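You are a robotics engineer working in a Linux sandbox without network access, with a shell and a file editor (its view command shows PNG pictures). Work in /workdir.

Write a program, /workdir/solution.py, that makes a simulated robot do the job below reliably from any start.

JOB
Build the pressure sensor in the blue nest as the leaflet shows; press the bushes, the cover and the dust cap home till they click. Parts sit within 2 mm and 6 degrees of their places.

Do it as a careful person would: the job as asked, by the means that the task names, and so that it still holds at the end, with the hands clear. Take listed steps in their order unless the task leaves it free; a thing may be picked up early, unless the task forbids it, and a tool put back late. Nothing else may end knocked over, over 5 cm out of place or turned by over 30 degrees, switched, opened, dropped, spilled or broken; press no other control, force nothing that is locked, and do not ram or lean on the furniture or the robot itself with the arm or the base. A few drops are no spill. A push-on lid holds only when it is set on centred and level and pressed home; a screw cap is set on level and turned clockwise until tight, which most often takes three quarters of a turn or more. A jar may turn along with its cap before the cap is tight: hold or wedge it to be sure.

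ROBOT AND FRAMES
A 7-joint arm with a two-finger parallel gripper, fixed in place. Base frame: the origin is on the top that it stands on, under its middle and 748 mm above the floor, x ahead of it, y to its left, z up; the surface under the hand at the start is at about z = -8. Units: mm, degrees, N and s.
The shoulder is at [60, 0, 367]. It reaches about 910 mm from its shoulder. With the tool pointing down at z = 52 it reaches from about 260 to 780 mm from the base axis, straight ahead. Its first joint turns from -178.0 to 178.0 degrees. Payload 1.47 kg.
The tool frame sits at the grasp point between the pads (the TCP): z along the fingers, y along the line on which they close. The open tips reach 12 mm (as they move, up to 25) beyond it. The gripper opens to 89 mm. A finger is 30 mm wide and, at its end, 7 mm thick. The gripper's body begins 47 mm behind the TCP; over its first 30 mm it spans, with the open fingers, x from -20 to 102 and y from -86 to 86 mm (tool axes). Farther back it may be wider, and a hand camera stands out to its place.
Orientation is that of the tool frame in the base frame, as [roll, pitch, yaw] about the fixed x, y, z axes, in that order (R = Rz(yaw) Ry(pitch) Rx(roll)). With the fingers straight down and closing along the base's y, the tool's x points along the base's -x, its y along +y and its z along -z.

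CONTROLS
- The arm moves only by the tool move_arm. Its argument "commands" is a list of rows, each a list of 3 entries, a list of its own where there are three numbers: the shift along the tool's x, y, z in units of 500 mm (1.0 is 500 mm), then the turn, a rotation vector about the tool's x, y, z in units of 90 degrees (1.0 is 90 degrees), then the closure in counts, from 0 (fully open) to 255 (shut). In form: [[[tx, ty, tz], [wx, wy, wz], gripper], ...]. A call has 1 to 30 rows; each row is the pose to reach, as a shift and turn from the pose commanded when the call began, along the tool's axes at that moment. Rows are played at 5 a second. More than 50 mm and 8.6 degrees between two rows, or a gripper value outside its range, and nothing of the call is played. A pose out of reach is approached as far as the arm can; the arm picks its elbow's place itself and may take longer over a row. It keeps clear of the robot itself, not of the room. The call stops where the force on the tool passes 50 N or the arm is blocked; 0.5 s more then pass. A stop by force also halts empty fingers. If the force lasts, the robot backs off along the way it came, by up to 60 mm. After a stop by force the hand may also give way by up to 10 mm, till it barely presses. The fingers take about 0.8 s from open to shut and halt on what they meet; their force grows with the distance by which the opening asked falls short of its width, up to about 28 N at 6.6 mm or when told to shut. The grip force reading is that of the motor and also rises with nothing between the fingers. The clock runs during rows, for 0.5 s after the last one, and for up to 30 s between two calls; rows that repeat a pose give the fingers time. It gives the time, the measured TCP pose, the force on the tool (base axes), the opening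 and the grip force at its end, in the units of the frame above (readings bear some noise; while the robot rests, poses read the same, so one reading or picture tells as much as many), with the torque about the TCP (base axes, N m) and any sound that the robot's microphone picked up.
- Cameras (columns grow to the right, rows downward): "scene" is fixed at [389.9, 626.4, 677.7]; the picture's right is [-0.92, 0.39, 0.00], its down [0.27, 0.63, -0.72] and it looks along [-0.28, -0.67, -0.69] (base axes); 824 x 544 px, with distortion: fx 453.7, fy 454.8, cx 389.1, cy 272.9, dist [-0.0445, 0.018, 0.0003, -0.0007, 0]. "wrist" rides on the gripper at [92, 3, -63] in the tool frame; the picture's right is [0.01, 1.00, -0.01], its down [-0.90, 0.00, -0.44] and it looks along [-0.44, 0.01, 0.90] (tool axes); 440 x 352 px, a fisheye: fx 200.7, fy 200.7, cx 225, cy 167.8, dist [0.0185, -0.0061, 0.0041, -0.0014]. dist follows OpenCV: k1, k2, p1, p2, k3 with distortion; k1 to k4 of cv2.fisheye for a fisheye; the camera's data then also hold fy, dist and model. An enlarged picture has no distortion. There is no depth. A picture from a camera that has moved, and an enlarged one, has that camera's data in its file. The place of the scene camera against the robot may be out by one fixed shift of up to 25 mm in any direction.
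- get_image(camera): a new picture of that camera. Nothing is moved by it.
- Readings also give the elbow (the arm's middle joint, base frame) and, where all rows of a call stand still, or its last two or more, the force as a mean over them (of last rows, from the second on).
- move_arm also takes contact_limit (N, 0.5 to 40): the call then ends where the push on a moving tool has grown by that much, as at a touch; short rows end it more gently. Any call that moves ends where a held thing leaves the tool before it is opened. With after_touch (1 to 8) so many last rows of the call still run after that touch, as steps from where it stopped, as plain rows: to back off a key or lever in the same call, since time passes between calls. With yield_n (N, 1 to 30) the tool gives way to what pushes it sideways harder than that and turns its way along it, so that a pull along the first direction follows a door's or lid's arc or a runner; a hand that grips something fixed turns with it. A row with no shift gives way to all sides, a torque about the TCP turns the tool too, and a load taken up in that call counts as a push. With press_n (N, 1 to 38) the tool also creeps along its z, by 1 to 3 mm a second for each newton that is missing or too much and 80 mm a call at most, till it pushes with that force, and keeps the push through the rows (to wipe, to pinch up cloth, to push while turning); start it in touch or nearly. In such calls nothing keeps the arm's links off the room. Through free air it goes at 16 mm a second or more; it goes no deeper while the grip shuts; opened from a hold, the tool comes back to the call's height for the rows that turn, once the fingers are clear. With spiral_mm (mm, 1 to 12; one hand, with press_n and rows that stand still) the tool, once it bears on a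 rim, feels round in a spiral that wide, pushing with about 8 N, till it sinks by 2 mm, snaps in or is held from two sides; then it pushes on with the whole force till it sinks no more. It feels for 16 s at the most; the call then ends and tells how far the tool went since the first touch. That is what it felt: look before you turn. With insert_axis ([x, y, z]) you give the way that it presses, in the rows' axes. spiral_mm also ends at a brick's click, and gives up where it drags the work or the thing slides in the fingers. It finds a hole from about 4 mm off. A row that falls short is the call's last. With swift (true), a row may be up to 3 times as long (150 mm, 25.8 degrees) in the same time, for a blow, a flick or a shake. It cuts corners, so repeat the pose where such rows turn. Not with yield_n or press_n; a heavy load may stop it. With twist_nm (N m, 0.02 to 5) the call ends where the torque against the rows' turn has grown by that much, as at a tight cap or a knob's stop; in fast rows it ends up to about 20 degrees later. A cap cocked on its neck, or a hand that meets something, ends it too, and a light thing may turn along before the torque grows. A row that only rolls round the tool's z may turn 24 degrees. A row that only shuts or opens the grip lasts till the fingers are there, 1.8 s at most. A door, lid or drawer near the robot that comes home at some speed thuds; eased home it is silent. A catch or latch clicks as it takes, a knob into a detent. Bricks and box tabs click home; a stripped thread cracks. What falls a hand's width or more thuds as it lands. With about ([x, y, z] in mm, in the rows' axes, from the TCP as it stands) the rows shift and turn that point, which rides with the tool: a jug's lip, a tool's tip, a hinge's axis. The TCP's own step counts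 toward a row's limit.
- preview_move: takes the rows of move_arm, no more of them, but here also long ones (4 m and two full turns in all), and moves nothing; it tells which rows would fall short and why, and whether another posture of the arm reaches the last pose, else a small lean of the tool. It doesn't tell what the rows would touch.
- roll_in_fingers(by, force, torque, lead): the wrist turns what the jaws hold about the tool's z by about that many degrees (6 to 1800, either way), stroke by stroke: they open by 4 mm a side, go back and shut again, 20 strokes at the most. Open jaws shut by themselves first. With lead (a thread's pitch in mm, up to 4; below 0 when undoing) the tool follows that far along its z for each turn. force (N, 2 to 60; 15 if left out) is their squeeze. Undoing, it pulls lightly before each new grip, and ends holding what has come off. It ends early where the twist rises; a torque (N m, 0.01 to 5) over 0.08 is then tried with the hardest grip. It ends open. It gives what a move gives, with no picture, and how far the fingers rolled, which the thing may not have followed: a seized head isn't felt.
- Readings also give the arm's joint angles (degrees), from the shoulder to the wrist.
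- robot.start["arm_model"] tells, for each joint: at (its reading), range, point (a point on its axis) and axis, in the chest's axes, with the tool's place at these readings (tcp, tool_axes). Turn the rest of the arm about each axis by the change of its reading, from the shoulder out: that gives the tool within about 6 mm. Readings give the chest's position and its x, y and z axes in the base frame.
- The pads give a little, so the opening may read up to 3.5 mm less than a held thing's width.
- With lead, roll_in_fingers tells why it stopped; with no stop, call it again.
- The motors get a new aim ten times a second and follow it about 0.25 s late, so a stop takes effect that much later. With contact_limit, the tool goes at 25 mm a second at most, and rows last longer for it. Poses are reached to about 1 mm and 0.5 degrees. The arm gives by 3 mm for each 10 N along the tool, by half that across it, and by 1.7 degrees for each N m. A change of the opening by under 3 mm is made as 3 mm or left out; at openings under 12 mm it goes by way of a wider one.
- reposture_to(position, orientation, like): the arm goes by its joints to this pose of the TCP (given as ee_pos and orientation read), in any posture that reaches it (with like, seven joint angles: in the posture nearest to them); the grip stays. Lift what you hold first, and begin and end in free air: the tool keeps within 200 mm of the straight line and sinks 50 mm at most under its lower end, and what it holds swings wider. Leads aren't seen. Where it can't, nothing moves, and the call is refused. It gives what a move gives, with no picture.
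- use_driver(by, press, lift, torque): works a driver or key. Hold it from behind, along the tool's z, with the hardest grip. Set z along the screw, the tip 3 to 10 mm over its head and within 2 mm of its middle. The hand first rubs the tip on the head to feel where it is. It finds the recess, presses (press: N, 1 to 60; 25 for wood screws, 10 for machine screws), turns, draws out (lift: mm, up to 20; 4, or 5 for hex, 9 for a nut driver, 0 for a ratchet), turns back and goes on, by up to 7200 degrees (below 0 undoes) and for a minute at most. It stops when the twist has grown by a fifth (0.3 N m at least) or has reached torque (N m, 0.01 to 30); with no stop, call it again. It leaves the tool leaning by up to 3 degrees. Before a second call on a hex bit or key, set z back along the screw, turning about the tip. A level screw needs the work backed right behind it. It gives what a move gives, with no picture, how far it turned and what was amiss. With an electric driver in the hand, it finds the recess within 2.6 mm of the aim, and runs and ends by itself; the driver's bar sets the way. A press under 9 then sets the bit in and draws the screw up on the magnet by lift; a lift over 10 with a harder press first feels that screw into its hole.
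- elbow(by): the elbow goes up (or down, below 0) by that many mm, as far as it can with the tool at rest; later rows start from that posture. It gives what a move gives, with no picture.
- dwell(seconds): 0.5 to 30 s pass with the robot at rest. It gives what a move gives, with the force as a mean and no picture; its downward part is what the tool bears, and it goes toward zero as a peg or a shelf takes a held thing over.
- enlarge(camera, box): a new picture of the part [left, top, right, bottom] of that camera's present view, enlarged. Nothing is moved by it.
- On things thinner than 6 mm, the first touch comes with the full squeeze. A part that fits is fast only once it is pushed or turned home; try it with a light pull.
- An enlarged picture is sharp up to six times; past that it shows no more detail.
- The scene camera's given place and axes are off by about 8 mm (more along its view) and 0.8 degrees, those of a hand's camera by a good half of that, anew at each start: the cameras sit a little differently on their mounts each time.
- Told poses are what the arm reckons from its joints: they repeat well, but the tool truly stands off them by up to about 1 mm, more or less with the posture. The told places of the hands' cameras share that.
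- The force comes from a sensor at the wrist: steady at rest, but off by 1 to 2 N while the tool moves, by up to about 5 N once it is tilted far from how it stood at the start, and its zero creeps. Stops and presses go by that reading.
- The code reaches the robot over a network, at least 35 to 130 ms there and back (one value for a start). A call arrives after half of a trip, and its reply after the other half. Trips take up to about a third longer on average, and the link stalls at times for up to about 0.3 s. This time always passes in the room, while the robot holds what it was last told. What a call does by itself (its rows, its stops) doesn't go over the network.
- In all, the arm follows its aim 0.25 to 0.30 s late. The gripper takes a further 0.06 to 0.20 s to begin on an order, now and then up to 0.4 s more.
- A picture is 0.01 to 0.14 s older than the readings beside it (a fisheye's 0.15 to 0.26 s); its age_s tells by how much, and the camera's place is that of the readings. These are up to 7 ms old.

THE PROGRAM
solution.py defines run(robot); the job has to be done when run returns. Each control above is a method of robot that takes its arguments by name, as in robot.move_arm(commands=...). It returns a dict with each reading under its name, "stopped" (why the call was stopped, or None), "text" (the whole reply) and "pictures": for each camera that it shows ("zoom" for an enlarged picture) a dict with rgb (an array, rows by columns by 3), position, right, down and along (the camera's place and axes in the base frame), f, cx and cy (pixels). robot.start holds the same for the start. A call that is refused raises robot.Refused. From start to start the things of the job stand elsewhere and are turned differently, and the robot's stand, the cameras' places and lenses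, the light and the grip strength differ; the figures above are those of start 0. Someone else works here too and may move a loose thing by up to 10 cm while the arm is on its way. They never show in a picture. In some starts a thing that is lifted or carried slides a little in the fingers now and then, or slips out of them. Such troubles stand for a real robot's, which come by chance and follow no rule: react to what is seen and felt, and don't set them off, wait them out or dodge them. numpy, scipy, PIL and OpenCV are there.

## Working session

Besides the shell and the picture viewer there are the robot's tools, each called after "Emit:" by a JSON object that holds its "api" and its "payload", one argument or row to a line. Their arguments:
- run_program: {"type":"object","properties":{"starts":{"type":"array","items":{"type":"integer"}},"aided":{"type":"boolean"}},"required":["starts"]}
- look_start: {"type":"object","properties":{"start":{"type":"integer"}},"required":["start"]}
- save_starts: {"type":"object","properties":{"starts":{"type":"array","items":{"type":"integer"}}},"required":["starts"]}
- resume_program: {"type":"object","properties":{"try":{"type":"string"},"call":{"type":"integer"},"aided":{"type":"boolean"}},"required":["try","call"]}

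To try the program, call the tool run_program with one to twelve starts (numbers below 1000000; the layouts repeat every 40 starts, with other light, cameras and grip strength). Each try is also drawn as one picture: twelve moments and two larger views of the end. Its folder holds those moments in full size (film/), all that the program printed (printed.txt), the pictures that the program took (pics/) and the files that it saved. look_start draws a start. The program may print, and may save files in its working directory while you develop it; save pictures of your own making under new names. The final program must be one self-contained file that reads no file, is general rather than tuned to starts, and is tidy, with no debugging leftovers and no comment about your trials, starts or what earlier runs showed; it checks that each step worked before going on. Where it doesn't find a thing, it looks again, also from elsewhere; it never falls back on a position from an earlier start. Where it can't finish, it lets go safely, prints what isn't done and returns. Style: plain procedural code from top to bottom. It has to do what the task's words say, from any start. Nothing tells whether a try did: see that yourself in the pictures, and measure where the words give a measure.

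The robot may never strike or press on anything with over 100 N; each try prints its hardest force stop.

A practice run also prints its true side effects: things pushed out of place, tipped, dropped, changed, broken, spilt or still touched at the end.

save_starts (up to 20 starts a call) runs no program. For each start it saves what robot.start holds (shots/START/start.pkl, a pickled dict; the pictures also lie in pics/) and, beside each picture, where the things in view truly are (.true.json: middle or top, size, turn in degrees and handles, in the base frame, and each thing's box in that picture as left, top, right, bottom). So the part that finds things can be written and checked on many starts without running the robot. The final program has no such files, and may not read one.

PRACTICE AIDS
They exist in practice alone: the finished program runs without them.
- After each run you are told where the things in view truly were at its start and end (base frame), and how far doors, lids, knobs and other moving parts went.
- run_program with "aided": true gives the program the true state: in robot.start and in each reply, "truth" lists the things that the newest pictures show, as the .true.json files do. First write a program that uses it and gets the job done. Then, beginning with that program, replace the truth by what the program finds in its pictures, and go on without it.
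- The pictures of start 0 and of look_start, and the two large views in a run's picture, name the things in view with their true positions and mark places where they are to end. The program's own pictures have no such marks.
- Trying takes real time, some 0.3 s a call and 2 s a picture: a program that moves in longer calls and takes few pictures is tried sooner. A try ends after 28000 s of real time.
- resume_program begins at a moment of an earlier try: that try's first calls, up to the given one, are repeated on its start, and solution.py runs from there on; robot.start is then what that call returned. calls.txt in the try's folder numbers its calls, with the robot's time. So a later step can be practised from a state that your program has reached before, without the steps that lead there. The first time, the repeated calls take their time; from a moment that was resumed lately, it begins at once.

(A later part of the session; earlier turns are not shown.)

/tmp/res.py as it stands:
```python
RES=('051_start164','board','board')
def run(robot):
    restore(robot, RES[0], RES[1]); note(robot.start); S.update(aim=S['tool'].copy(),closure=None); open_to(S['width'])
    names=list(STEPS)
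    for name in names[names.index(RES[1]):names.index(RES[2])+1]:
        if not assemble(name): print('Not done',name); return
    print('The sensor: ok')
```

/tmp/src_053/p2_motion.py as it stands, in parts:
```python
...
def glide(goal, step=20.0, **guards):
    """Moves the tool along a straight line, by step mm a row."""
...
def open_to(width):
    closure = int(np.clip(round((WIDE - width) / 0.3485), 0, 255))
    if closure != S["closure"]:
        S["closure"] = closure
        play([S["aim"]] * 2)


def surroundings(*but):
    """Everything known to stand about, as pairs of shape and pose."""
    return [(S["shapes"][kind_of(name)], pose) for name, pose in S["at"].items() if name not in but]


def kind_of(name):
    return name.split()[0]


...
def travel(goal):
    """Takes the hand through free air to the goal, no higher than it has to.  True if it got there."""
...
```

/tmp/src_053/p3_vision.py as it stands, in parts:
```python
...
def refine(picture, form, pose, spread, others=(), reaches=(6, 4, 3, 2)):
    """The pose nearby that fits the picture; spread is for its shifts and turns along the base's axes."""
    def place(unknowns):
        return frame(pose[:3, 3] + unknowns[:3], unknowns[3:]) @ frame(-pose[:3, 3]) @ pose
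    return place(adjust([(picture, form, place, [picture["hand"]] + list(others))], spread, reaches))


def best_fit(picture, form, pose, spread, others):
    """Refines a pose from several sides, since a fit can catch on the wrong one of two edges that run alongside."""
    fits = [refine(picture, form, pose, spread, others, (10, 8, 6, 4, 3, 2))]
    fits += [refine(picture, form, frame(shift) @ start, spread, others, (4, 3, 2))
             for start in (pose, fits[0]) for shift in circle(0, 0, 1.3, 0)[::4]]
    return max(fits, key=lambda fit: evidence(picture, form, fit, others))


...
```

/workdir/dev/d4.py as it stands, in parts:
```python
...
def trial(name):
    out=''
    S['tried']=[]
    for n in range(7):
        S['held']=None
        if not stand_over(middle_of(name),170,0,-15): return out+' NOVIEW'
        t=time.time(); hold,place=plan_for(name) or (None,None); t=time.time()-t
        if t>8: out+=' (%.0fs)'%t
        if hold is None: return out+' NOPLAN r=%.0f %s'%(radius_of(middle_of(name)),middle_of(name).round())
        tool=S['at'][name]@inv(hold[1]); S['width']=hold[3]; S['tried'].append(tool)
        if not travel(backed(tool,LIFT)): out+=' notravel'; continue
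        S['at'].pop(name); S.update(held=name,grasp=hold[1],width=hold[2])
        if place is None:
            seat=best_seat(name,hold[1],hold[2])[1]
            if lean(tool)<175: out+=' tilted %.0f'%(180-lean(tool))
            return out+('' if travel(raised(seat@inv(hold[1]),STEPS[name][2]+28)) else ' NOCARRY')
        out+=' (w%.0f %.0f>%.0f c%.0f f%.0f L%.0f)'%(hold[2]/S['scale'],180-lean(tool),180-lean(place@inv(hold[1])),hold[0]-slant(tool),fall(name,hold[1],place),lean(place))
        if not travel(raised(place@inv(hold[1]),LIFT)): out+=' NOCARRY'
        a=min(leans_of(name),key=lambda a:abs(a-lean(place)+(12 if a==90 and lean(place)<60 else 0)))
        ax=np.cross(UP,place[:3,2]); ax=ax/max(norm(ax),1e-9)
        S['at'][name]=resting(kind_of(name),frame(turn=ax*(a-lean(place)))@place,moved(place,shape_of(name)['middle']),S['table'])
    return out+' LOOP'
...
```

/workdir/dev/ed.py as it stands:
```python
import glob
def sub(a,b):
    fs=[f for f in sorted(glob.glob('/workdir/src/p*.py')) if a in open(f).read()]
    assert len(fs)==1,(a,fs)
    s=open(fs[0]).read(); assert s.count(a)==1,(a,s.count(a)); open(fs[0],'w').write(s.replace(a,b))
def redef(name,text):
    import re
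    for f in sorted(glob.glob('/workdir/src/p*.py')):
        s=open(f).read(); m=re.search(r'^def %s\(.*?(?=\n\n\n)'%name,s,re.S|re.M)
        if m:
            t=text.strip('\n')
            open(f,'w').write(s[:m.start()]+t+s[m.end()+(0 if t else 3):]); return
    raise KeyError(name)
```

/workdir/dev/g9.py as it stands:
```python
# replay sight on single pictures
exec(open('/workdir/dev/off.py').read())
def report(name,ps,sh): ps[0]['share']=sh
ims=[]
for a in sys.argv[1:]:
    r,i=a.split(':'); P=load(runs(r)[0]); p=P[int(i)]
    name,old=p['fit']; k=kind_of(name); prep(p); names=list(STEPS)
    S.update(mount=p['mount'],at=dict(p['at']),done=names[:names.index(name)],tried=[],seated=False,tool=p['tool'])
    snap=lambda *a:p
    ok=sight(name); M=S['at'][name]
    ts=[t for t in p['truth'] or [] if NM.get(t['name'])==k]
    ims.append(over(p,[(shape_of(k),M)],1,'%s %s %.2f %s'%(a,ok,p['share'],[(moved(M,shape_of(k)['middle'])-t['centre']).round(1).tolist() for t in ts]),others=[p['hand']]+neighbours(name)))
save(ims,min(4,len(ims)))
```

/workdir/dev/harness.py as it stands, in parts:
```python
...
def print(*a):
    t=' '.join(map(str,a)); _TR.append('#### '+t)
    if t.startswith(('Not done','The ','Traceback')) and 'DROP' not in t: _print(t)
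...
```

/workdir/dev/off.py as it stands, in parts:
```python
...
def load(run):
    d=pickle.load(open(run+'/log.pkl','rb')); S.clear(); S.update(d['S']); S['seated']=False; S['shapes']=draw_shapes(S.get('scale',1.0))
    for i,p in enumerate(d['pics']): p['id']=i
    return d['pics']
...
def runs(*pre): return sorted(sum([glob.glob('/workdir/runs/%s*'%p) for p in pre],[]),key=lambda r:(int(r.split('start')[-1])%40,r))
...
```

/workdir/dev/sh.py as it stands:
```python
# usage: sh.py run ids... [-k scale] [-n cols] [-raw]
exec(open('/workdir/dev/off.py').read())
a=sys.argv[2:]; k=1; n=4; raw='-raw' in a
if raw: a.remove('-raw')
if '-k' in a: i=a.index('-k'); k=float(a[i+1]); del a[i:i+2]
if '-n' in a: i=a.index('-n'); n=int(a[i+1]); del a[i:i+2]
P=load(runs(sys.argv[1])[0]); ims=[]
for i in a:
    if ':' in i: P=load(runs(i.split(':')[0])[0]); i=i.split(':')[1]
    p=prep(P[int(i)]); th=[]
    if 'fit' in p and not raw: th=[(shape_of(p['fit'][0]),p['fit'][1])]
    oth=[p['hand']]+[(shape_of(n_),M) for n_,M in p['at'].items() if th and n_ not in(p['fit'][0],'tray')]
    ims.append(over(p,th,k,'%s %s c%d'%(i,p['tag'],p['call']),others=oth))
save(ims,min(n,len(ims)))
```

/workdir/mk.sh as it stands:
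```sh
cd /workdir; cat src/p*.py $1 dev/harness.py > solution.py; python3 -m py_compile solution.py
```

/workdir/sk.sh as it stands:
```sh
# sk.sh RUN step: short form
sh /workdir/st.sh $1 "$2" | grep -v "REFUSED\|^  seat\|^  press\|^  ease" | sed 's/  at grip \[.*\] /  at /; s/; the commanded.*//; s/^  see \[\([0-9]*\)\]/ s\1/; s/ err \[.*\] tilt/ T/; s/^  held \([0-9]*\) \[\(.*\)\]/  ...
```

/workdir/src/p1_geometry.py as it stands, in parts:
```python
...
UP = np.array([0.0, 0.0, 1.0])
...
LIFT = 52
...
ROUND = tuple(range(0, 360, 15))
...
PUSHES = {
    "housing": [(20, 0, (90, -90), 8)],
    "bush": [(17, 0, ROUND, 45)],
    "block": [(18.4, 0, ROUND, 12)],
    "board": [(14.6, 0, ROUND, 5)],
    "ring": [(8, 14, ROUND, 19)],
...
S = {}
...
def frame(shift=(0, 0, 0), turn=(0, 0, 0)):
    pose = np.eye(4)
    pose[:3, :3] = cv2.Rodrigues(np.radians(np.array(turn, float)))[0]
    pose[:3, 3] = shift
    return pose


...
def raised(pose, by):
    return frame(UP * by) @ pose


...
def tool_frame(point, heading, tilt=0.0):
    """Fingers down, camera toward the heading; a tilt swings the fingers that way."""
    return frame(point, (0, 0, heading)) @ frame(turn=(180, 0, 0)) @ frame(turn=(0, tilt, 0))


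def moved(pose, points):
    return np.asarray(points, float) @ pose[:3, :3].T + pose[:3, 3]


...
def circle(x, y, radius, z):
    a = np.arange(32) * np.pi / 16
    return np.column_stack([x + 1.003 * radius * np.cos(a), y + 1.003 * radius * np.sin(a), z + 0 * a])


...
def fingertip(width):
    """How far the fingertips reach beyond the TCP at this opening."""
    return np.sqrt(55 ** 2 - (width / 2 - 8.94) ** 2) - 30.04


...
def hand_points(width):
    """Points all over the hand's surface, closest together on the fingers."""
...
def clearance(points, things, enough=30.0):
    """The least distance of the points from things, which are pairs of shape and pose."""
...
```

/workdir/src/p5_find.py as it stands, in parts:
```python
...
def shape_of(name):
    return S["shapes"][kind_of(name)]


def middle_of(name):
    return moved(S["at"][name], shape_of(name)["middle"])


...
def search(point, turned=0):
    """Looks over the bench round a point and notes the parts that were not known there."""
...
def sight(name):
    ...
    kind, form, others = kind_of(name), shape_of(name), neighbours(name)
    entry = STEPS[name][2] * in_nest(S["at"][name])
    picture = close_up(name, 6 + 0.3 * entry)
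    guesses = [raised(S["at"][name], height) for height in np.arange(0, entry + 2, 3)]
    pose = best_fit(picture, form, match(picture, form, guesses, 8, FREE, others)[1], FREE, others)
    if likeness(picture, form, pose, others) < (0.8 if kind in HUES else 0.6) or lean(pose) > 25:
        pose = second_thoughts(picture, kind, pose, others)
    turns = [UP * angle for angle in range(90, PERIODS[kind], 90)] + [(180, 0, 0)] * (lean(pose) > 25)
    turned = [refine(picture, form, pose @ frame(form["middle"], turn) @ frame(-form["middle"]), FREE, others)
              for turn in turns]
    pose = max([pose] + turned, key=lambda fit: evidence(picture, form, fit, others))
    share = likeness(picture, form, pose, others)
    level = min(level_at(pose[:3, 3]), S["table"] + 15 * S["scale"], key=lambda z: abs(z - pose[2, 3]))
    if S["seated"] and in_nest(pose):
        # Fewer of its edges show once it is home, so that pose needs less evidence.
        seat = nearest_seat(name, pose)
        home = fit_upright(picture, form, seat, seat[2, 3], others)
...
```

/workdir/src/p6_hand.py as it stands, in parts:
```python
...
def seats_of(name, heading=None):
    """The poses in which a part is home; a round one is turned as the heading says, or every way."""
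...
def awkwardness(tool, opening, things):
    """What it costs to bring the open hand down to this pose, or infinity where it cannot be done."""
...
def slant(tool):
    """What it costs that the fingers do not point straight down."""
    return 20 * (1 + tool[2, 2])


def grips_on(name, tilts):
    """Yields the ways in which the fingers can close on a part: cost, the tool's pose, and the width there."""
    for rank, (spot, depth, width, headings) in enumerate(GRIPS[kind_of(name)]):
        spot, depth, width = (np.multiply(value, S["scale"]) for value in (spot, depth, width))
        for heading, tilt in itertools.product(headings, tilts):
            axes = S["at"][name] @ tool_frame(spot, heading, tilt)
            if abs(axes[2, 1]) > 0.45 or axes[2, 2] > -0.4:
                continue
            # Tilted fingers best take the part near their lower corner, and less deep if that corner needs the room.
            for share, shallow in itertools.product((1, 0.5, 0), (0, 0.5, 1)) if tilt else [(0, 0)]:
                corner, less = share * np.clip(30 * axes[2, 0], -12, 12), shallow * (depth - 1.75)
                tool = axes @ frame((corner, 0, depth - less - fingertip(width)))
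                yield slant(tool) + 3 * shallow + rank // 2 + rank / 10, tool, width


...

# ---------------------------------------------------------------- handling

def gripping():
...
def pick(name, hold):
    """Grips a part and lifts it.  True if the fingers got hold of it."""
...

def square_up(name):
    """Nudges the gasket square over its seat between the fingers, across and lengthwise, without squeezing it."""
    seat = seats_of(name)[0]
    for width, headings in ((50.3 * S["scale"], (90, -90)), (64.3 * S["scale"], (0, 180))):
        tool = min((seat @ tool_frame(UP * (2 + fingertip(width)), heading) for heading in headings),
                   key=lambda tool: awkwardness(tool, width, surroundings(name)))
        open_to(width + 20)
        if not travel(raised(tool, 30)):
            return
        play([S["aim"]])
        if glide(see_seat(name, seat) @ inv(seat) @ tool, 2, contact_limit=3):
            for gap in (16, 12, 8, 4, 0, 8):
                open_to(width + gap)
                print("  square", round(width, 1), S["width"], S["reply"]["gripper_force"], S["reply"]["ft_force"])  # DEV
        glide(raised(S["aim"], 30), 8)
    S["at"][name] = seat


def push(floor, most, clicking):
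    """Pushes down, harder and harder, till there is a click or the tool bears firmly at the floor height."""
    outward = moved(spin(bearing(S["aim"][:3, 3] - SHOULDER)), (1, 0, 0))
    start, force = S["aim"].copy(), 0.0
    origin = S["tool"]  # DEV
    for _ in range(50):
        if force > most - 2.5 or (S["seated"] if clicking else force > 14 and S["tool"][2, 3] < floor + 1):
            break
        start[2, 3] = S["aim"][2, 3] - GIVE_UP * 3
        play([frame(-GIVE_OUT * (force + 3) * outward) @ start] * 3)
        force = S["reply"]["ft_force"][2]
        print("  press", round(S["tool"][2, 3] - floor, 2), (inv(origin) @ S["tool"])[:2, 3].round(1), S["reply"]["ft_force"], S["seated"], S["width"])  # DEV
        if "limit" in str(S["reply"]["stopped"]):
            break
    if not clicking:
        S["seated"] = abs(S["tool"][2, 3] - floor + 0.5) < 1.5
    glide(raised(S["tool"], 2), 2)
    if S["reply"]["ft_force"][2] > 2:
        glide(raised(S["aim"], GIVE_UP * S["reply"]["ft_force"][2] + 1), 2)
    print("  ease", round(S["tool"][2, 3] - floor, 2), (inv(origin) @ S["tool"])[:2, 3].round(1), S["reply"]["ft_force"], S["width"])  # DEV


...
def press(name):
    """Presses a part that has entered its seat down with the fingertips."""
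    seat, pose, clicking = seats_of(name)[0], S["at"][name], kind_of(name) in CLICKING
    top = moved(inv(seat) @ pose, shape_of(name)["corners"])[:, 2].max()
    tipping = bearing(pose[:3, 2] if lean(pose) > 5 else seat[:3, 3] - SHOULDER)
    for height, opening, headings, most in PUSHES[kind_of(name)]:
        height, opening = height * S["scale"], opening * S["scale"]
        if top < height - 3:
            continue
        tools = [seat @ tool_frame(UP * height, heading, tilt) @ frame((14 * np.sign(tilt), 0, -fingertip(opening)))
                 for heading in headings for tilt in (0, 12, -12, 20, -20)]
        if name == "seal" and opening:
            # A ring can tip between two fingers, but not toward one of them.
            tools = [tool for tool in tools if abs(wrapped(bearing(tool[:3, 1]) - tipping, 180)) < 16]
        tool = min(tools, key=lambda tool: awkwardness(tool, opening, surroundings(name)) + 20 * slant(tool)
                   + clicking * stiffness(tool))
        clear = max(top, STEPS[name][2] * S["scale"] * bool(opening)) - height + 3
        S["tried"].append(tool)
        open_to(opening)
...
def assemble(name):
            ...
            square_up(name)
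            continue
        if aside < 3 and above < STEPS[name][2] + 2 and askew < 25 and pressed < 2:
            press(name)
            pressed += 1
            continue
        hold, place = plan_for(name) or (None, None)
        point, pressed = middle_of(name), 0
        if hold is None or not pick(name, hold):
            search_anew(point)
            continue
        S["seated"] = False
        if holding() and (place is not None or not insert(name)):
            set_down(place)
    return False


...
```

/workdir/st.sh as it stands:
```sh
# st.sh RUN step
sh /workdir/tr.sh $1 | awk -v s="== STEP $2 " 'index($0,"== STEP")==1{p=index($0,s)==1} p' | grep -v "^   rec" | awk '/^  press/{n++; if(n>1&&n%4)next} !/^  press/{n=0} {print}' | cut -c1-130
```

View /workdir/view/s.png

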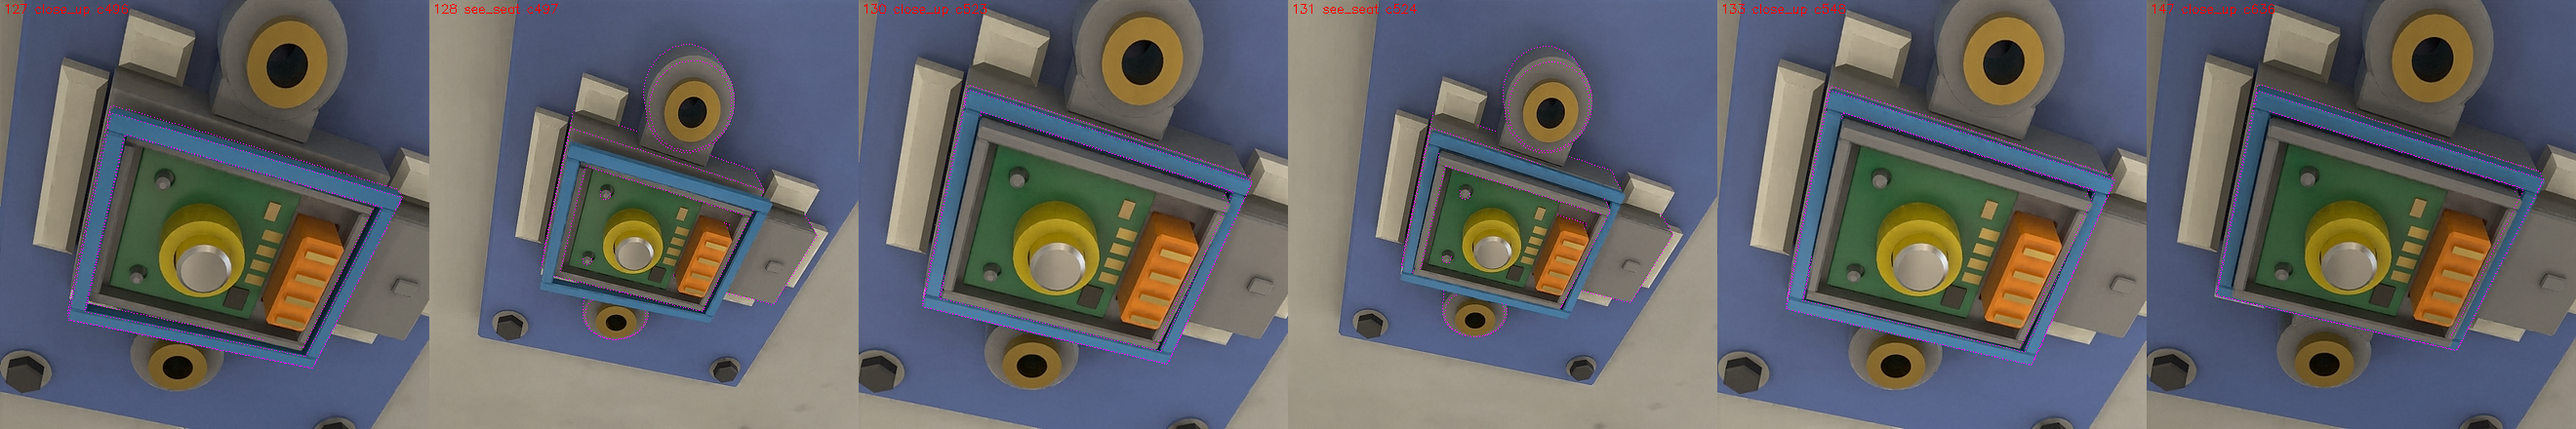

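```bash
cd /workdir && cat > dev/h3.py <<'E'
exec(open('/workdir/dev/off.py').read())
for r in runs(*sys.argv[1:]):
    P=load(r); o=[]
    for i,p in enumerate(P):
        if p['tag']=='close_up' and 'fit' in p and p['fit'][0]=='gasket' and 'housing' in p['at']:
            S.update(at=dict(p['at'])); M=p['fit'][1]; seat=seats_of('gasket')[0]; off=inv(seat)@M
            if norm(off[:2,3])<8: o.append('%d z%.1f n%s'%(i,off[2,3],np.degrees(off[:2,2]).round().astype(int)))
    if len(o)>2: print(r[14:],' | '.join(o))
E
python3 dev/h3.py 053 051 045 044 043 042 041; grep -n "^53[0-9]\|^54[0-4]" runs/053_start205/trace.txt | cut -c100-260 | grep stop
```

```text
051_start161 74 z8.2 n[ 1 -2] | 77 z1.5 n[1 0] | 80 z1.5 n[ 0 -1] | 83 z1.6 n[ 0 -1] | 86 z1.5 n[ 0 -1] | 89 z0.4 n[0 0]
051_start163 80 z6.6 n[0 3] | 84 z6.4 n[0 4] | 87 z0.4 n[0 0]
045_start125 74 z4.3 n[ 1 -5] | 77 z1.7 n[ 0 -1] | 80 z0.4 n[0 0]
053_start205 127 z7.4 n[ 0 -3] | 130 z3.3 n[6 0] | 133 z3.8 n[7 0] | 137 z3.5 n[7 0] | 140 z3.7 n[7 0] | 144 z3.1 n[7 0] | 147 z0.4 n[0 0]
045_start128 80 z8.9 n[0 1] | 83 z8.8 n[2 0] | 86 z-0.0 n[0 0]
053_start211 100 z-2.3 n[ 2 -2] | 103 z0.0 n[0 0] | 104 z0.0 n[0 0] | 112 z4.6 n[0 9] | 116 z4.7 n[0 8] | 119 z1.2 n[-2  0]
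041_start92 75 z7.4 n[ 2 -1] | 78 z3.4 n[-1  0] | 81 z0.3 n[0 0]
053_start212 88 z4.9 n[ 0 -8] | 92 z5.1 n[ 0 -8] | 95 z0.6 n[0 0]
041_start93 80 z5.8 n[ 0 -5] | 83 z1.5 n[-2  0] | 86 z5.1 n[-10   4] | 88 z0.5 n[-1  0] | 90 z0.9 n[0 0]
041_start95 78 z6.2 n[-1 -2] | 81 z0.4 n[-5  5] | 84 z-0.5 n[-2  2]
053_start216 157 z8.4 n[ 0 -1] | 160 z7.3 n[-8  2] | 164 z0.6 n[0 0]
045_start117 98 z6.6 n[ 4 10] | 101 z0.9 n[-4  8] | 104 z7.7 n[-10   8] | 107 z7.6 n[-10   8] | 110 z7.7 n[-10   8] | 113 z7.6 n[-10   8] | 116 z7.7 n[-10   8] | 119 z7.6 n[-10   8] | 122 z7.8 n[-10   8] | 125 z7.8 n[-10   8] | 128 z7.8 n[-10   8] | 131 z7.3 n[-10   8] | 134 z8.0 n[-10   8] | 137 z7.5 n[-10   8] | 140 z7.7 n[-10   8] | 143 z7.7 n[-10   8] | 146 z7.6 n[-10   8]
051_start159 87 z8.8 n[0 0] | 91 z8.3 n[0 0] | 94 z-0.0 n[-3  1]
, -1, 154, 3, 8, 111] {'contact_limit': 3} stopped in row 6: the force on the tool changed by as much as was asked; the commanded pose now lies on the ro 
```

```bash
cd /workdir && cat > /tmp/e5.py <<'E'
exec(open('/workdir/dev/ed.py').read())
sub('''# ---------------------------------------------------------------- handling
''','''def way_out(name):
    """A pose of the shut fingers on top of a part, and a shift that takes it away from what hems it in; or None."""
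    things, middle = surroundings(name), middle_of(name)
    corners = moved(S["at"][name], shape_of(name)["corners"])
    core = middle + 0.9 * (corners - middle) + 1.5 * UP
    form, pose = min(things, key=lambda thing: clearance(core, [thing]))
    shifts = [shift for step in circle(0, 0, 3, 0) for shift in itertools.takewhile(
        lambda shift: clearance(core + shift, things, 1) > 0, np.outer(range(1, 13), step)) if norm(shift) > 8]
    shifts.sort(key=lambda shift: -norm(middle + shift - moved(pose, form["middle"])))
    top = np.r_[middle[:2], corners[:, 2].max()]
    tools = [fingertips_on(tool_frame(top, heading), tilt, 0) for heading in ROUND for tilt in range(-45, 46, 15)]
    costs = [awkwardness(raised(tool, -4), 0, things) + slant(tool) for tool in tools]
    tools = [tools[i] for i in np.argsort(costs)[:20] if costs[i] < np.inf]
    for shift, tool in itertools.product(shifts[:80:2], tools):
        points = moved(raised(tool, -2), hand_points(0))
        if all(clearance(points + share * shift, things, 1) > 0.5 for share in (1, 0.75, 0.5, 0.25)):
            return tool, shift
    return None


# ---------------------------------------------------------------- handling
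''')
sub('''def grips_on(name, tilts):''','''def fingertips_on(spot, tilt, opening):
    """The tool's pose with the fingertips on a spot: flat, or tilted onto their corners."""
    return spot @ frame(turn=(0, tilt, 0)) @ frame((14 * np.sign(tilt), 0, -fingertip(opening)))


def grips_on(name, tilts):''')
sub('''        tools = [seat @ tool_frame(UP * height, heading, tilt) @ frame((14 * np.sign(tilt), 0, -fingertip(opening)))
''','''        tools = [fingertips_on(seat @ tool_frame(UP * height + bias, heading), tilt, opening)
''')
sub('''    for height, opening, headings, most in PUSHES[kind_of(name)]:
''','''    # On a cocked gasket the fingers go toward the high end, and close to the wall on the high side.
    bias = np.clip(12 * (inv(seat) @ pose)[:3, 2], -1, 1) * (1, -12, 0) * (name == "gasket")
    for height, opening, headings, most in PUSHES[kind_of(name)]:
''')
sub('''    glide(raised(S["tool"], 2), 2)
''','''    glide(raised(S["tool"], 0.6), 2)
''')
sub('''GIVE_UP * S["reply"]["ft_force"][2] + 1), 2)''','''GIVE_UP * S["reply"]["ft_force"][2]), 2)''')
sub('''def square_up(name):''','''def drag_clear(name):
    """Draws a part that cannot be gripped where it lies toward the open, under the fingertips."""
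    tool, shift = way_out(name) or (None, None)
    print("  drag", shift)  # DEV
    open_to(0)
    if tool is not None and travel(raised(tool, LIFT)):
        S["tried"].append(tool)
        if glide(raised(tool, 5), 4, contact_limit=4) and not glide(raised(tool, -6), 1.2, contact_limit=3):
            glide(raised(S["aim"], -1.2))
            glide(frame(shift) @ S["aim"], 3, contact_limit=12)
        glide(raised(S["aim"], LIFT), 6)


def square_up(name):''')
sub('''        if hold is None or not pick(name, hold):
''','''        if hold is None:
            drag_clear(name)
        if hold is None or not pick(name, hold):
''')
sub('''    turned = [refine(picture, form, pose @ frame(form["middle"], turn)''','''    turned = [best_fit(picture, form, pose @ frame(form["middle"], turn)''')
E
python3 /tmp/e5.py; python3 dev/g9.py 053_start217:121 053_start217:125 | grep -v rec; cat dev/res.py; sh sk.sh 053_start214 block | cut -c1-300 | head -5;  sh sk.sh 053_start212 seal | cut -c1-300 | head -5; grep -n "LOST" -A4 runs/053_start214/trace.txt | cut -c1-110 | tail -6;  grep -n "LOST" -A4 runs/053_start212/trace.txt | cut -c1-110 | tail -6; grep -n "LOST cover" -A3 runs/053_start205/trace.txt | cut -c1-110; grep -n "LOST seal" -A3 runs/053_start216/trace.txt | cut -c1-110; grep -n "LOST block" -A3 runs/053_start21[57]/trace.txt | cut -c1-130
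```

```text
def run(robot):
    restore(robot, RES[0], RES[1]); note(robot.start); S.update(aim=S['tool'].copy(),closure=None); open_to(S['width'])
    names=list(STEPS)
    for name in names[names.index(RES[1]):names.index(RES[2])+1]:
        if not assemble(name): print('Not done',name); return
    print('The sensor: ok')
== STEP block call 235; s59 0.98 lean 0.0 T 0
M [190.5 -23.5 33.2] t 385.9; s60 0.94 lean 0.0 T 0; at -0.5 slant 0; grip 9.5 9.6;The DROP block 55 call 252;LOST block 0.0 [382. 230. 58.]; s61 0.37 lean 0.1 T 90; s62 0.52 lean 0.1 T 90; s64 0.77 lean 90.0 T 90; s65 0.92 lean 90.1 T 90
M [ 97.7 -18.2 90.1] t 464.7; s67 0.88 lean 90.1 T 90
M [ 97.8 -18.4 90.1] t 476.0; s69 0.88 lean 90.1 T 90
M [ 97.8 -18.6 90.1] t 487.9; s71 0.91 lean 90.1 T 90
== STEP seal call 478; s106 0.99 lean 0.0 T 0
M [344.6 -39.2 0. ] t 774.2; s107 1.0 lean 0.0 T 0; at 0.21 slant 0; grip 23.6 22.8;The DROP seal 10 call 495;LOST seal 0.0 [303. 279. 98.]; s108 0.25 lean 0.0 T 180; s109 0.25 lean 0.0 T 180; s111 1.0 lean 0.0 T 180; s112 1.0 lean 0.7 T 180
M [ 57. -42.4 0.7] t 837.2; s114 1.0 lean 0.7 T 180
M [ 56.6 -42.5 0.7] t 858.7; s116 1.0 lean 0.7 T 180
M [ 56.5 -42.3 0.7] t 880.1; s118 1.0 lean 0.7 T 180
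--
326:#### LOST block 0.0 [382. 230.  58.]
327-254 412.7 mov [382.4, 229.8, 122.1] [179.9, 0.0, -0.5] F[0.0, 0.6, -0.4] w0.0 g22.3 j[34, 10, 2, 144, -1, 
328-255 414.3 mov [382.5, 229.8, 122.1] [179.9, 0.0, -0.5] F[0.0, 0.5, -0.3] w60.1 g0.0 j[34, 10, 2, 144, -1, 
329-256 415.8 rep [359.1, 219.5, 150.2] [-180.0, 14.9, 35.6] F[0.2, 0.0, -0.2] w60.1 g0.1 j[34, 10, 2, 135, 0,
330-257 416.6 mov [359.4, 219.6, 150.4] [179.9, 14.9, 35.5] F[0.4, -0.3, -0.4] w60.1 g0.0 j[34, 10, 2, 135, 0,
--
656:#### LOST seal 0.0 [303. 279.  98.]
657-497 804.8 mov [301.2, 279.0, 152.1] [179.8, 0.1, 46.5] F[-0.2, 0.3, 0.0] w0.0 g23.2 j[44, 1, 5, 150, -1, 3
658-498 806.4 mov [301.3, 279.3, 152.3] [179.8, 0.0, 46.5] F[-0.1, 0.1, 0.0] w60.1 g0.0 j[44, 1, 5, 150, -1, 3
659-499 807.7 rep [284.9, 268.9, 182.6] [179.7, 15.0, 48.8] F[0.0, 0.4, 0.0] w60.1 g0.0 j[44, 2, 6, 138, 0, 54
660-500 808.5 mov [284.9, 268.9, 182.5] [179.7, 15.0, 48.8] F[0.1, 0.4, 0.1] w60.1 g0.1 j[44, 2, 6, 138, 0, 54
838:#### LOST cover 0.0 [ 363. -154.   59.]
839-656 1303.7 mov [365.5, -154.0, 138.2] [-179.9, 10.0, -5.7] F[0.6, -0.2, 0.7] w0.0 g21.0 j[-23, 4, -2, 147,
840-657 1305.4 mov [365.5, -154.0, 138.1] [-179.9, 10.0, -5.7] F[0.6, -0.1, 0.7] w59.7 g0.1 j[-23, 4, -2, 147,
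841-658 1306.5 rep [340.8, -150.3, 178.3] [-180.0, 14.7, -26.8] F[0.7, -0.3, 0.8] w59.7 g0.0 j[-24, -3, -4, 14
1064:#### LOST seal 0.0 [388. 213. 100.]
1065-802 1706.8 mov [388.0, 213.1, 154.1] [-179.9, 0.0, 38.6] F[0.6, 1.1, 0.0] w0.0 g22.6 j[28, 4, 5, 145, 0, 
1066-803 1708.6 mov [388.0, 213.0, 154.1] [-179.9, 0.0, 38.6] F[0.4, 1.0, 0.1] w60.0 g0.0 j[28, 4, 5, 145, 0, 
1067-804 1709.6 rep [375.5, 206.7, 115.7] [179.9, 15.2, 33.1] F[0.3, 0.5, -0.2] w60.0 g0.2 j[33, 16, 1, 134, 0
--
1367:#### LOST seal 15.2 [364. 346.  51.]
1368-1093 2140.9 mov [363.1, 352.5, 102.8] [-180.0, -20.1, -85.6] F[0.8, 1.2, -0.5] w14.7 g0.1 j[56, 31, -2, 1
1369-1094 2142.4 mov [363.1, 352.5, 102.6] [-180.0, -20.2, -85.6] F[0.9, 1.2, -0.4] w60.0 g0.1 j[56, 31, -2, 1
1370-1095 2146.2 rep [353.1, 336.7, 110.0] [179.9, 14.8, 49.0] F[1.2, 0.9, 0.0] w60.0 g0.0 j[48, 26, 2, 119, -
runs/053_start215/trace.txt:362:#### LOST block 0.0 [ 258. -303.   49.]
runs/053_start215/trace.txt-363-270 454.3 mov [258.4, -302.9, 114.1] [179.9, 0.1, -84.9] F[0.3, 0.2, -0.3] w0.0 g19.9 j[-56, 7, -1
runs/053_start215/trace.txt-364-271 455.9 mov [258.5, -303.0, 114.0] [179.9, 0.1, -84.9] F[0.2, 0.2, -0.2] w59.7 g0.2 j[-56, 7, -1
runs/053_start215/trace.txt-365-272 457.3 rep [249.0, -281.3, 147.0] [179.9, 15.1, -56.8] F[0.4, 0.4, 0.2] w59.7 g0.1 j[-57, 6, 1,
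--
runs/053_start217/trace.txt:491:#### LOST block 0.0 [747.  20.  44.]
runs/053_start217/trace.txt-492-382 815.0 mov [739.5, 20.5, 107.1] [-179.8, -20.1, -7.3] F[1.3, 0.2, -0.3] w0.0 g23.3 j[0, 46, 2, 
runs/053_start217/trace.txt-493-383 816.9 mov [739.6, 21.0, 107.2] [-179.7, -20.1, -7.8] F[1.4, 0.1, -0.3] w60.1 g0.1 j[0, 47, 2, 
runs/053_start217/trace.txt-494-384 818.5 rep [702.5, 16.0, 107.3] [-179.9, 5.1, 1.7] F[1.2, -0.1, -0.4] w60.1 g0.1 j[1, 53, 0, 73
--
runs/053_start217/trace.txt:543:#### LOST block 0.0 [626. -15.  25.]
runs/053_start217/trace.txt-544-418 914.9 mov [614.4, -31.4, 76.1] [178.2, -70.5, 55.0] F[1.3, 0.0, -0.5] w0.0 g22.3 j[-29, 49, 6,
runs/053_start217/trace.txt-545-419 916.5 mov [614.5, -31.5, 75.9] [178.2, -70.5, 55.0] F[1.3, 0.1, -0.5] w60.5 g0.0 j[-29, 49, 6,
runs/053_start217/trace.txt-546-420 920.6 rep [599.6, -17.3, 114.1] [-179.9, 15.1, -1.5] F[1.2, 0.1, -0.1] w60.5 g0.1 j[-2, 41, 0,
--
runs/053_start217/trace.txt:595:#### LOST block 0.0 [644.  -3.  43.]
runs/053_start217/trace.txt-596-452 1021.2 mov [653.2, 17.0, 97.3] [179.6, 19.9, 62.5] F[1.2, 0.0, -0.2] w0.0 g23.0 j[8, 50, -1, 8
runs/053_start217/trace.txt-597-453 1022.9 mov [653.2, 16.9, 97.1] [179.6, 20.0, 62.5] F[1.3, 0.0, -0.2] w60.1 g0.0 j[8, 50, -1, 8
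runs/053_start217/trace.txt-598-454 1024.7 rep [618.1, -6.3, 110.0] [-179.8, 14.8, -0.4] F[1.3, 0.0, 0.0] w60.1 g0.1 j[-1, 44, 0, 
--
runs/053_start217/trace.txt:669:#### LOST block 0.0 [439. 210.  52.]
runs/053_start217/trace.txt-670-506 1143.0 mov [439.8, 210.2, 115.3] [179.9, 0.0, -5.8] F[1.5, 0.2, -0.4] w0.0 g23.1 j[26, 17, 3, 
runs/053_start217/trace.txt-671-507 1144.7 mov [439.8, 210.1, 115.2] [179.9, 0.0, -5.8] F[1.5, 0.2, -0.4] w60.5 g0.0 j[26, 17, 3, 
runs/053_start217/trace.txt-672-508 1146.2 rep [417.9, 194.5, 144.0] [179.9, 14.9, 29.1] F[1.2, 0.2, -0.2] w60.5 g0.1 j[26, 16, 3,
```

View /workdir/view/s.png

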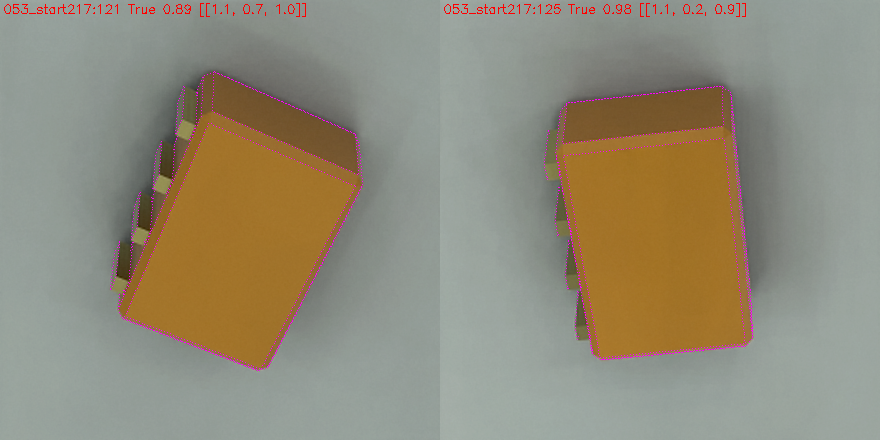

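```bash
cd /workdir && cat > rm.sh <<'E'
# rm.sh RUN:call:from:to ...   (several resumes in one build, told apart by the clock)
cd /workdir; python3 - "$@" > /tmp/res.py <<'P'
import sys,re
T={}
for a in sys.argv[1:]:
    r,c,f,t=a.split(':'); m=re.search(r'^%s (\S+) '%c,open('runs/%s/trace.txt'%r).read(),re.M); T[float(m.group(1))]=(r,f.replace('_',' '),t.replace('_',' '))
print('_RES=%r'%T)
print(open('dev/res.py').read().replace('def run(robot):\n',"def run(robot):\n    RES=_RES[min(_RES,key=lambda t:abs(t-robot.start['t']))]\n"))
P
sh mk.sh /tmp/res.py
E
sh rm.sh 053_start214:255:block:block 053_start212:498:seal:seal 053_start205:657:cover:cover 053_start216:803:seal:seal 053_start215:271:block:block; head -3 /tmp/res.py
```

```text
_RES={414.3: ('053_start214', 'block', 'block'), 806.4: ('053_start212', 'seal', 'seal'), 1305.4: ('053_start205', 'cover', 'cover'), 1708.6: ('053_start216', 'seal', 'seal'), 455.9: ('053_start215', 'block', 'block')}
def run(robot):
    RES=_RES[min(_RES,key=lambda t:abs(t-robot.start['t']))]
```

Emit:
{"api": "resume_program", "payload": {
  "try": "runs/053_start214",
  "call": 255,
  "aided": true
}}

```text
start 214: the program ran to its end; ended at 634 s after 96 calls; force stops 0; side effects: none; picture: runs/054_start214/film.png
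truly, at the start (base frame, mm): open housing middle [197.0, 222.0, 11.0], turned 118.0 degrees; contact block middle [535.0, 138.0, 8.0], turned 33.0 degrees; circuit board middle [590.0, 415.0, 6.0], turned -178.0 degrees; gel ring middle [638.0, 241.0, 17.0], turned 9.0 degrees; cover gasket middle [696.0, 320.0, 16.0], turned 8.0 degrees; stem seal middle [685.0, 248.0, 16.0], turned 175.0 degrees; stem cover middle [86.0, 423.0, 21.0], turned -158.0 degrees; flanged bush middle [408.0, 127.0, 7.0], turned -144.0 degrees; flanged bush middle [794.0, 239.0, 7.0], turned -104.0 degrees; dust cap middle [689.0, 383.0, 7.0], turned 110.0 degrees; kitting board middle [630.0, 280.0, 8.0], turned 9.0 degrees; leaflet middle [325.0, 576.0, 132.0], turned -4.0 degrees
truly, at the end (base frame, mm): open housing middle [371.0, 239.0, 23.0], turned -1.0 degrees; contact block middle [371.0, 233.0, 32.0], turned 178.0 degrees; circuit board middle [590.0, 415.0, 6.0], turned -178.0 degrees; gel ring middle [638.0, 241.0, 17.0], turned 9.0 degrees; cover gasket middle [696.0, 320.0, 16.0], turned 8.0 degrees; stem seal middle [685.0, 248.0, 16.0], turned 175.0 degrees; stem cover middle [86.0, 423.0, 21.0], turned -158.0 degrees; flanged bush middle [333.0, 252.0, 20.0], turned -53.0 degrees; flanged bush middle [409.0, 251.0, 20.0], turned -96.0 degrees; dust cap middle [689.0, 383.0, 7.0], turned 110.0 degrees; kitting board middle [630.0, 280.0, 8.0], turned 9.0 degrees; leaflet middle [325.0, 576.0, 132.0], turned -4.0 degrees
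The sensor: ok
real 280 cpu 112
```

Emit:
{"api": "resume_program", "payload": {
  "try": "runs/053_start212",
  "call": 498,
  "aided": true
}}

```text
start 212: the program ran to its end; ended at 1610 s after 388 calls; force stops 1, the hardest at 53 N; side effects: none; picture: runs/055_start212/film.png
truly, at the start (base frame, mm): open housing middle [237.0, 386.0, 5.0], turned -156.0 degrees; contact block middle [406.0, 31.0, 2.0], turned 53.0 degrees; circuit board middle [477.0, 416.0, 0.0], turned -22.0 degrees; gel ring middle [597.0, 260.0, 11.0], turned -2.0 degrees; cover gasket middle [673.0, 330.0, 10.0], turned -18.0 degrees; stem seal middle [646.0, 258.0, 10.0], turned -164.0 degrees; stem cover middle [0.0, 388.0, 15.0], turned -168.0 degrees; flanged bush middle [172.0, 177.0, 1.0], turned 90.0 degrees; flanged bush middle [331.0, 104.0, 1.0], turned -169.0 degrees; dust cap middle [769.0, 315.0, 1.0], turned 88.0 degrees; leaflet middle [320.0, 583.0, 125.0], turned 7.0 degrees
truly, at the end (base frame, mm): open housing middle [302.0, 265.0, 17.0], turned 2.0 degrees; circuit board middle [407.0, 328.0, 0.0], turned -3.0 degrees; cover gasket middle [301.0, 278.0, 22.0], turned -178.0 degrees; stem seal middle [302.0, 278.0, 49.0], turned -118.0 degrees; stem cover middle [301.0, 278.0, 47.0], turned -178.0 degrees; flanged bush middle [262.0, 277.0, 14.0], turned 94.0 degrees; flanged bush middle [341.0, 279.0, 14.0], turned 89.0 degrees; dust cap middle [769.0, 315.0, 1.0], turned 88.0 degrees; leaflet middle [320.0, 583.0, 125.0], turned 7.0 degrees; kitting board middle [597.0, 301.0, 2.0], turned -2.0 degrees
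The sensor: ok
real 1051 cpu 346
```

```bash
cd /workdir && sh sk.sh 054_start214 block | cut -c1-400; sh sk.sh 055_start212 seal | cut -c1-700; cat runs/053_start212/printed.txt | head; sh sk.sh 053_start212 board | cut -c1-600
```

```text
== STEP block call 1; s0 0.0 lean 0.2 T 90; s1 0.0 lean 0.2 T 90; s3 0.75 lean 93.1 T 90; s4 0.94 lean 90.1 T 90
M [ 97.6 -18.5 90.1] t 455.4; drag [ 33.35944216 -13.81793338 0. ]; s6 0.2 lean 90.1 T 90; s7 0.17 lean 90.1 T 90; s9 0.82 lean 97.4 T 90; s10 0.9 lean 90.1 T 90
M [133. -18.3 90.1] t 527.8; s11 0.86 lean 90.1 T 90; at 0.27 slant 60; grip 22.7 22.9; h12 [ 0.04 0.16 -0.08 0.08 -0.34 -0.22] 0.72; s14 0.95 lean 0.2 T 0; s15 0.96 lean 0.0 T 0
M [146.3 -23.3 18.6] t 593.7; s16 0.95 lean 0.0 T 0; at -0.04 slant 0; grip 9.5 9.6; h17 [-0.02 0.12 0.2 0.37 0.17 0.15] 0.69; h18 [ 0.1 -0.13 0.12 0.04 0.05 0.12] 0.72; down (0, 0) [ 0.39 -0.01 -2.78] [-0.2 -0.1 0.2] [-0.1, 0.1, 0.0]; s20 0.95 lean 0.2 T 0
M [0.1 0.5 0.8] t 632.0;The sensor: ok;
== STEP seal call 1; s0 0.48 lean 0.0 T 0; s1 1.0 lean 0.0 T 0; s3 0.78 lean 0.0 T 0; s4 1.0 lean 0.7 T 0
M [ 63.2 -42.3 0.7] t 826.6; drag [35.4141949 -7.04432135 0. ]; s6 1.0 lean 0.8 T 0
M [ 63.1 -42.2 0.8] t 864.9; drag [35.4141949 -7.04432135 0. ]; s8 1.0 lean 0.7 T 0
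M [ 63.4 -42.4 0.7] t 898.9; drag [35.4141949 -7.04432135 0. ]; s10 1.0 lean 0.0 T 0
M [ 64. -42.2 0. ] t 934.0; drag [35.4141949 -7.04432135 0. ]; s12 1.0 lean 0.0 T 0
M [ 64.5 -42.2 0. ] t 971.4; drag [35.4141949 -7.04432135 0. ]; ! 66 [362.3, 257.0, 33.0] stopped in row 8: the force on the tool passed its limit at 53 N (the readings are from after the sto; s14 1.0 lean 0.0 T 0
M [ 64.5 -42.2 0. ] t 1007.4; drag [35.4141949 -7.04432135 0. ]; s16 0.99 lean 0.0 T 0
M [ 73.1 -42.1 0. ] t 1043.1; drag [35.4141949 -7.04432135 0. ]; s18 0.41 lean 0.0 T 39; s19 0.19 lean 0.0 T 39; s21 0.77 lean 0.0 T 39; s22 0.98 lean 141.7 T 39
M [ 92.7 -44.1 145.4] t 1100.5; drag [35.4141949 -7.04432135 0. ]; s24 1.0 lean 39.1 T 39
M [ 89.5 -47. 39.4] t 1121.6; s25 1.0 lean 38.8 T 39; at 1.48 slant 29; ! 127 [389.3, 252.9, 29.9] stopped in row 2: the held thing left the tool; grip 23.6 16.0; h26 [ 0.35 -0.32 -0.65 0.1 -1.21 0.67] 0.68; s28 1.0 lean 0.0 T 0; s29 1.0 lean 0.0 T 0
M [181.6 -53.9 0. ] t 1179.4; s30 1.0 lean 0.0 T 0; at 1.0 slant 0; grip 23.6 15.5; h31 [-0.72 -0.15 0.25 -0.09 0.11 -0.25] 0.83; h32 [ 0.1 -0.4 -0.08 0.02 -0.58 0.22] 0.69; down (0, 0) [ 0.68 0.31 -23.29] [0. 0.2 0.2] [-0.6, 0.1, 2.6]; s34 0.57 lean 0.0 T 85; s35 0.58 lean 0.0 T 85; s60 0.88 lean 43.9 T 85; s61 0.78 lean 67.9 T 85
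M [ 7.3 14. 68.7] t 1355.5; s63 0.97 lean 85.5 T 85; s65 0.96 lean 94.6 T 85
M [10.1 16.5 95.8] t 1385.6; s66 0.95 lean 84.6 T 85; s68 0.99 lean 85.3 T 85
M [ 6.5 15.9 86.3] t 1413.2; s70 0.95 lean 85.4 T 85; at 0.49 slant 25; grip 23.6 17.2; h71 [-0.67 -0.46 -0.12 0.11 3.64 -1.49] 0.64; s74 1.0 lean 0.0 T 0; s75 0.99 lean 0.0 T 0
M [109.7 -53.9 0. ] t 1486.2; s76 1.0 lean 0.0 T 0; at 1.12 slant 0; grip 23.6 15.5; h77 [-0.04 -0.27 -0.08 0.09 0.23 0.53] 0.99; h78 [-0.08 -0.05 -0.16 0.11 -0.05 0.47] 0.97; down (0, 0) [ 0.3 0.53 -23.4 ] [0.3 0.1 0.2] [-0.3, 0.5, 1.1]; s80 1.0 lean 1.1 T 1
M [ 0.1 22.3 1.1] t 1527.0; ! 345 [301.8, 279.1, 94.4] None snap; s83 0.99 lean 0.0 T 0
M [ 0.6 -0.2 0.2] t 1608.8;The sensor: ok;
Not done STEP seal call 568
The sensor is built.
real 2499 cpu 435
== STEP board call 256; s63 0.91 lean 0.0 T 0
M [218.4 -31.5 23.6] t 409.5; s64 0.91 lean 0.0 T 0; at -0.36 slant 0; grip 11.8 11.6;The DROP board 73 call 273;LOST board 0.0 [328. 297. 58.]; s65 0.54 lean 0.0 T 0; s66 1.0 lean 0.0 T 0; s68 0.98 lean 0.1 T 0; s69 0.93 lean 0.0 T 0
M [105.2 -31.4 9.7] t 469.5; s70 0.9 lean 0.0 T 0; at -0.16 slant 0; grip 11.8 11.6; h71 [-0.27 -0.36 0.22 -0.03 -0.19 0.07] 0.84; h72 [-0.03 0.07 -0.14 -0.13 -0.06 -0.1 ] 0.86; down (0, 0) [ 0.32 -0.24 0.23] [-0.2 -0.1 0.2] [0.0, 0.2, 2.3]; s74 0.87 lean 0.5 T 0
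M [ 0.1 -0.9 0.5] t 506.0;
```

```bash
cd /workdir && awk '($1>=15 && $1<=24)||($1>=62&&$1<=68)||($1>=76&&$1<=82)||($1>=89&&$1<=95)' runs/055_start212/trace.txt | grep -v "^####"| sed 's/ j\[[^]]*\]//' | cut -c1-150;  python3 dev/sh.py 055_start212 4 16 22 31 32 34 65 -n 7
```

```text
15 846.3 mov [348.4, 241.3, 117.6] [179.9, 15.1, 70.5] F[-0.1, 0.3, 0.0] w0.0 g21.3   
16 847.7 rep [360.7, 255.5, 85.2] [-179.9, 0.1, 29.8] F[-0.2, 0.3, 0.0] w0.0 g20.6   
17 850.9 mov [360.8, 255.8, 38.1] [-179.9, 0.1, 30.0] F[0.0, 0.4, 0.3] w0.0 g20.5 {'contact_limit': 4}  
18 853.4 mov [360.9, 256.0, 32.3] [-180.0, 0.2, 30.0] F[-0.6, 0.1, 0.1] w0.0 g20.1 {'contact_limit': 3} stopped in row 9: the force on the tool change
19 855.2 mov [360.0, 256.4, 31.4] [-179.9, 0.1, 30.1] F[-3.2, -1.0, 8.8] w0.0 g22.1   
20 856.4 mov [365.7, 254.8, 31.9] [-180.0, 0.0, 29.9] F[1.8, 0.5, 2.5] w0.0 g21.0 {'contact_limit': 12} stopped in row 3: the force on the tool change
21 859.8 mov [361.6, 255.6, 81.8] [-179.9, 0.1, 30.0] F[-0.1, 0.4, -0.2] w0.0 g21.0   
22 861.5 rep [362.9, 265.8, 319.2] [-180.0, -0.1, 40.4] F[-0.1, 0.5, -0.2] w0.0 g20.8   
23 862.4 mov [363.0, 265.8, 318.8] [-180.0, 0.1, 40.3] F[0.0, 0.4, -0.1] w0.0 g20.7   
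62 971.4 mov [342.8, 248.0, 118.3] [179.9, 15.0, 40.5] F[-0.4, 0.4, 0.0] w0.0 g20.3   
64 991.9 rep [362.5, 255.7, 85.1] [-179.9, -0.1, -30.2] F[0.0, 0.6, 0.0] w0.0 g20.7   
65 995.1 mov [362.0, 256.5, 37.6] [-179.9, -0.1, -30.1] F[-0.1, 0.5, 0.0] w0.0 g20.7 {'contact_limit': 4}  
66 997.3 mov [362.3, 257.0, 33.0] [-179.9, -0.1, -30.1] F[-0.3, 0.3, 0.0] w0.0 g20.4 {'contact_limit': 3} stopped in row 8: the force on the tool pass
67 998.3 mov [363.2, 257.7, 33.2] [-179.7, -0.2, -30.1] F[0.7, 1.5, 1.2] w0.0 g21.2   
68 999.3 mov [361.9, 256.7, 31.8] [-179.9, -0.1, -30.1] F[0.1, 0.3, 0.6] w0.0 g21.0 {'contact_limit': 12} stopped in row 2: the force on the tool chan
76 1026.4 rep [367.2, 261.6, 87.5] [-179.9, -14.9, 45.0] F[-0.2, 0.5, 0.3] w0.0 g20.4   
77 1029.7 mov [367.8, 262.0, 40.2] [-179.9, -14.8, 45.0] F[-0.2, 0.2, 0.3] w0.0 g20.4 {'contact_limit': 4}  
78 1032.3 mov [367.5, 262.1, 32.8] [-179.9, -14.8, 45.0] F[-0.3, 0.0, 1.9] w0.0 g22.0 {'contact_limit': 3} stopped in row 10: the force on the tool ch
79 1033.4 mov [367.4, 262.0, 32.4] [-179.9, -14.8, 45.0] F[-1.1, -0.7, 5.5] w0.0 g22.1   
80 1035.1 mov [378.3, 259.6, 32.9] [-179.9, -14.8, 45.0] F[-0.8, 0.2, 2.7] w0.0 g21.2 {'contact_limit': 12} stopped in row 6: the force on the tool ch
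81 1037.7 mov [378.6, 260.1, 82.9] [-179.9, -14.8, 45.0] F[-0.2, 0.3, 0.0] w0.0 g20.9   
82 1039.9 rep [364.2, 266.6, 319.6] [-180.0, -0.2, 40.5] F[-0.1, 0.6, 0.1] w0.0 g20.8   
89 1063.8 mov [365.4, 248.7, 40.6] [180.0, 15.1, 44.9] F[-0.1, 0.4, 0.1] w0.0 g20.8 {'contact_limit': 4}  
90 1066.3 mov [366.3, 249.2, 33.1] [180.0, 15.1, 44.9] F[0.0, 0.7, 1.4] w0.0 g21.5 {'contact_limit': 3} stopped in row 10: the force on the tool chang
91 1067.4 mov [365.5, 248.7, 32.5] [180.0, 15.1, 44.9] F[-0.3, 0.4, 3.0] w0.0 g21.8   
92 1070.8 mov [401.0, 241.8, 31.6] [180.0, 15.1, 44.9] F[-0.4, 0.5, 0.1] w0.0 g20.3 {'contact_limit': 12}  
93 1073.4 mov [400.6, 241.7, 83.5] [180.0, 15.1, 44.9] F[-0.2, 0.2, -0.1] w0.0 g20.5   
94 1075.1 rep [373.0, 263.4, 319.7] [179.7, 0.1, 39.3] F[-0.3, 0.4, -0.1] w0.0 g20.5   
95 1076.0 mov [373.2, 263.4, 319.5] [179.8, 0.1, 39.3] F[-0.2, 0.4, -0.1] w0.0 g20.5   
```

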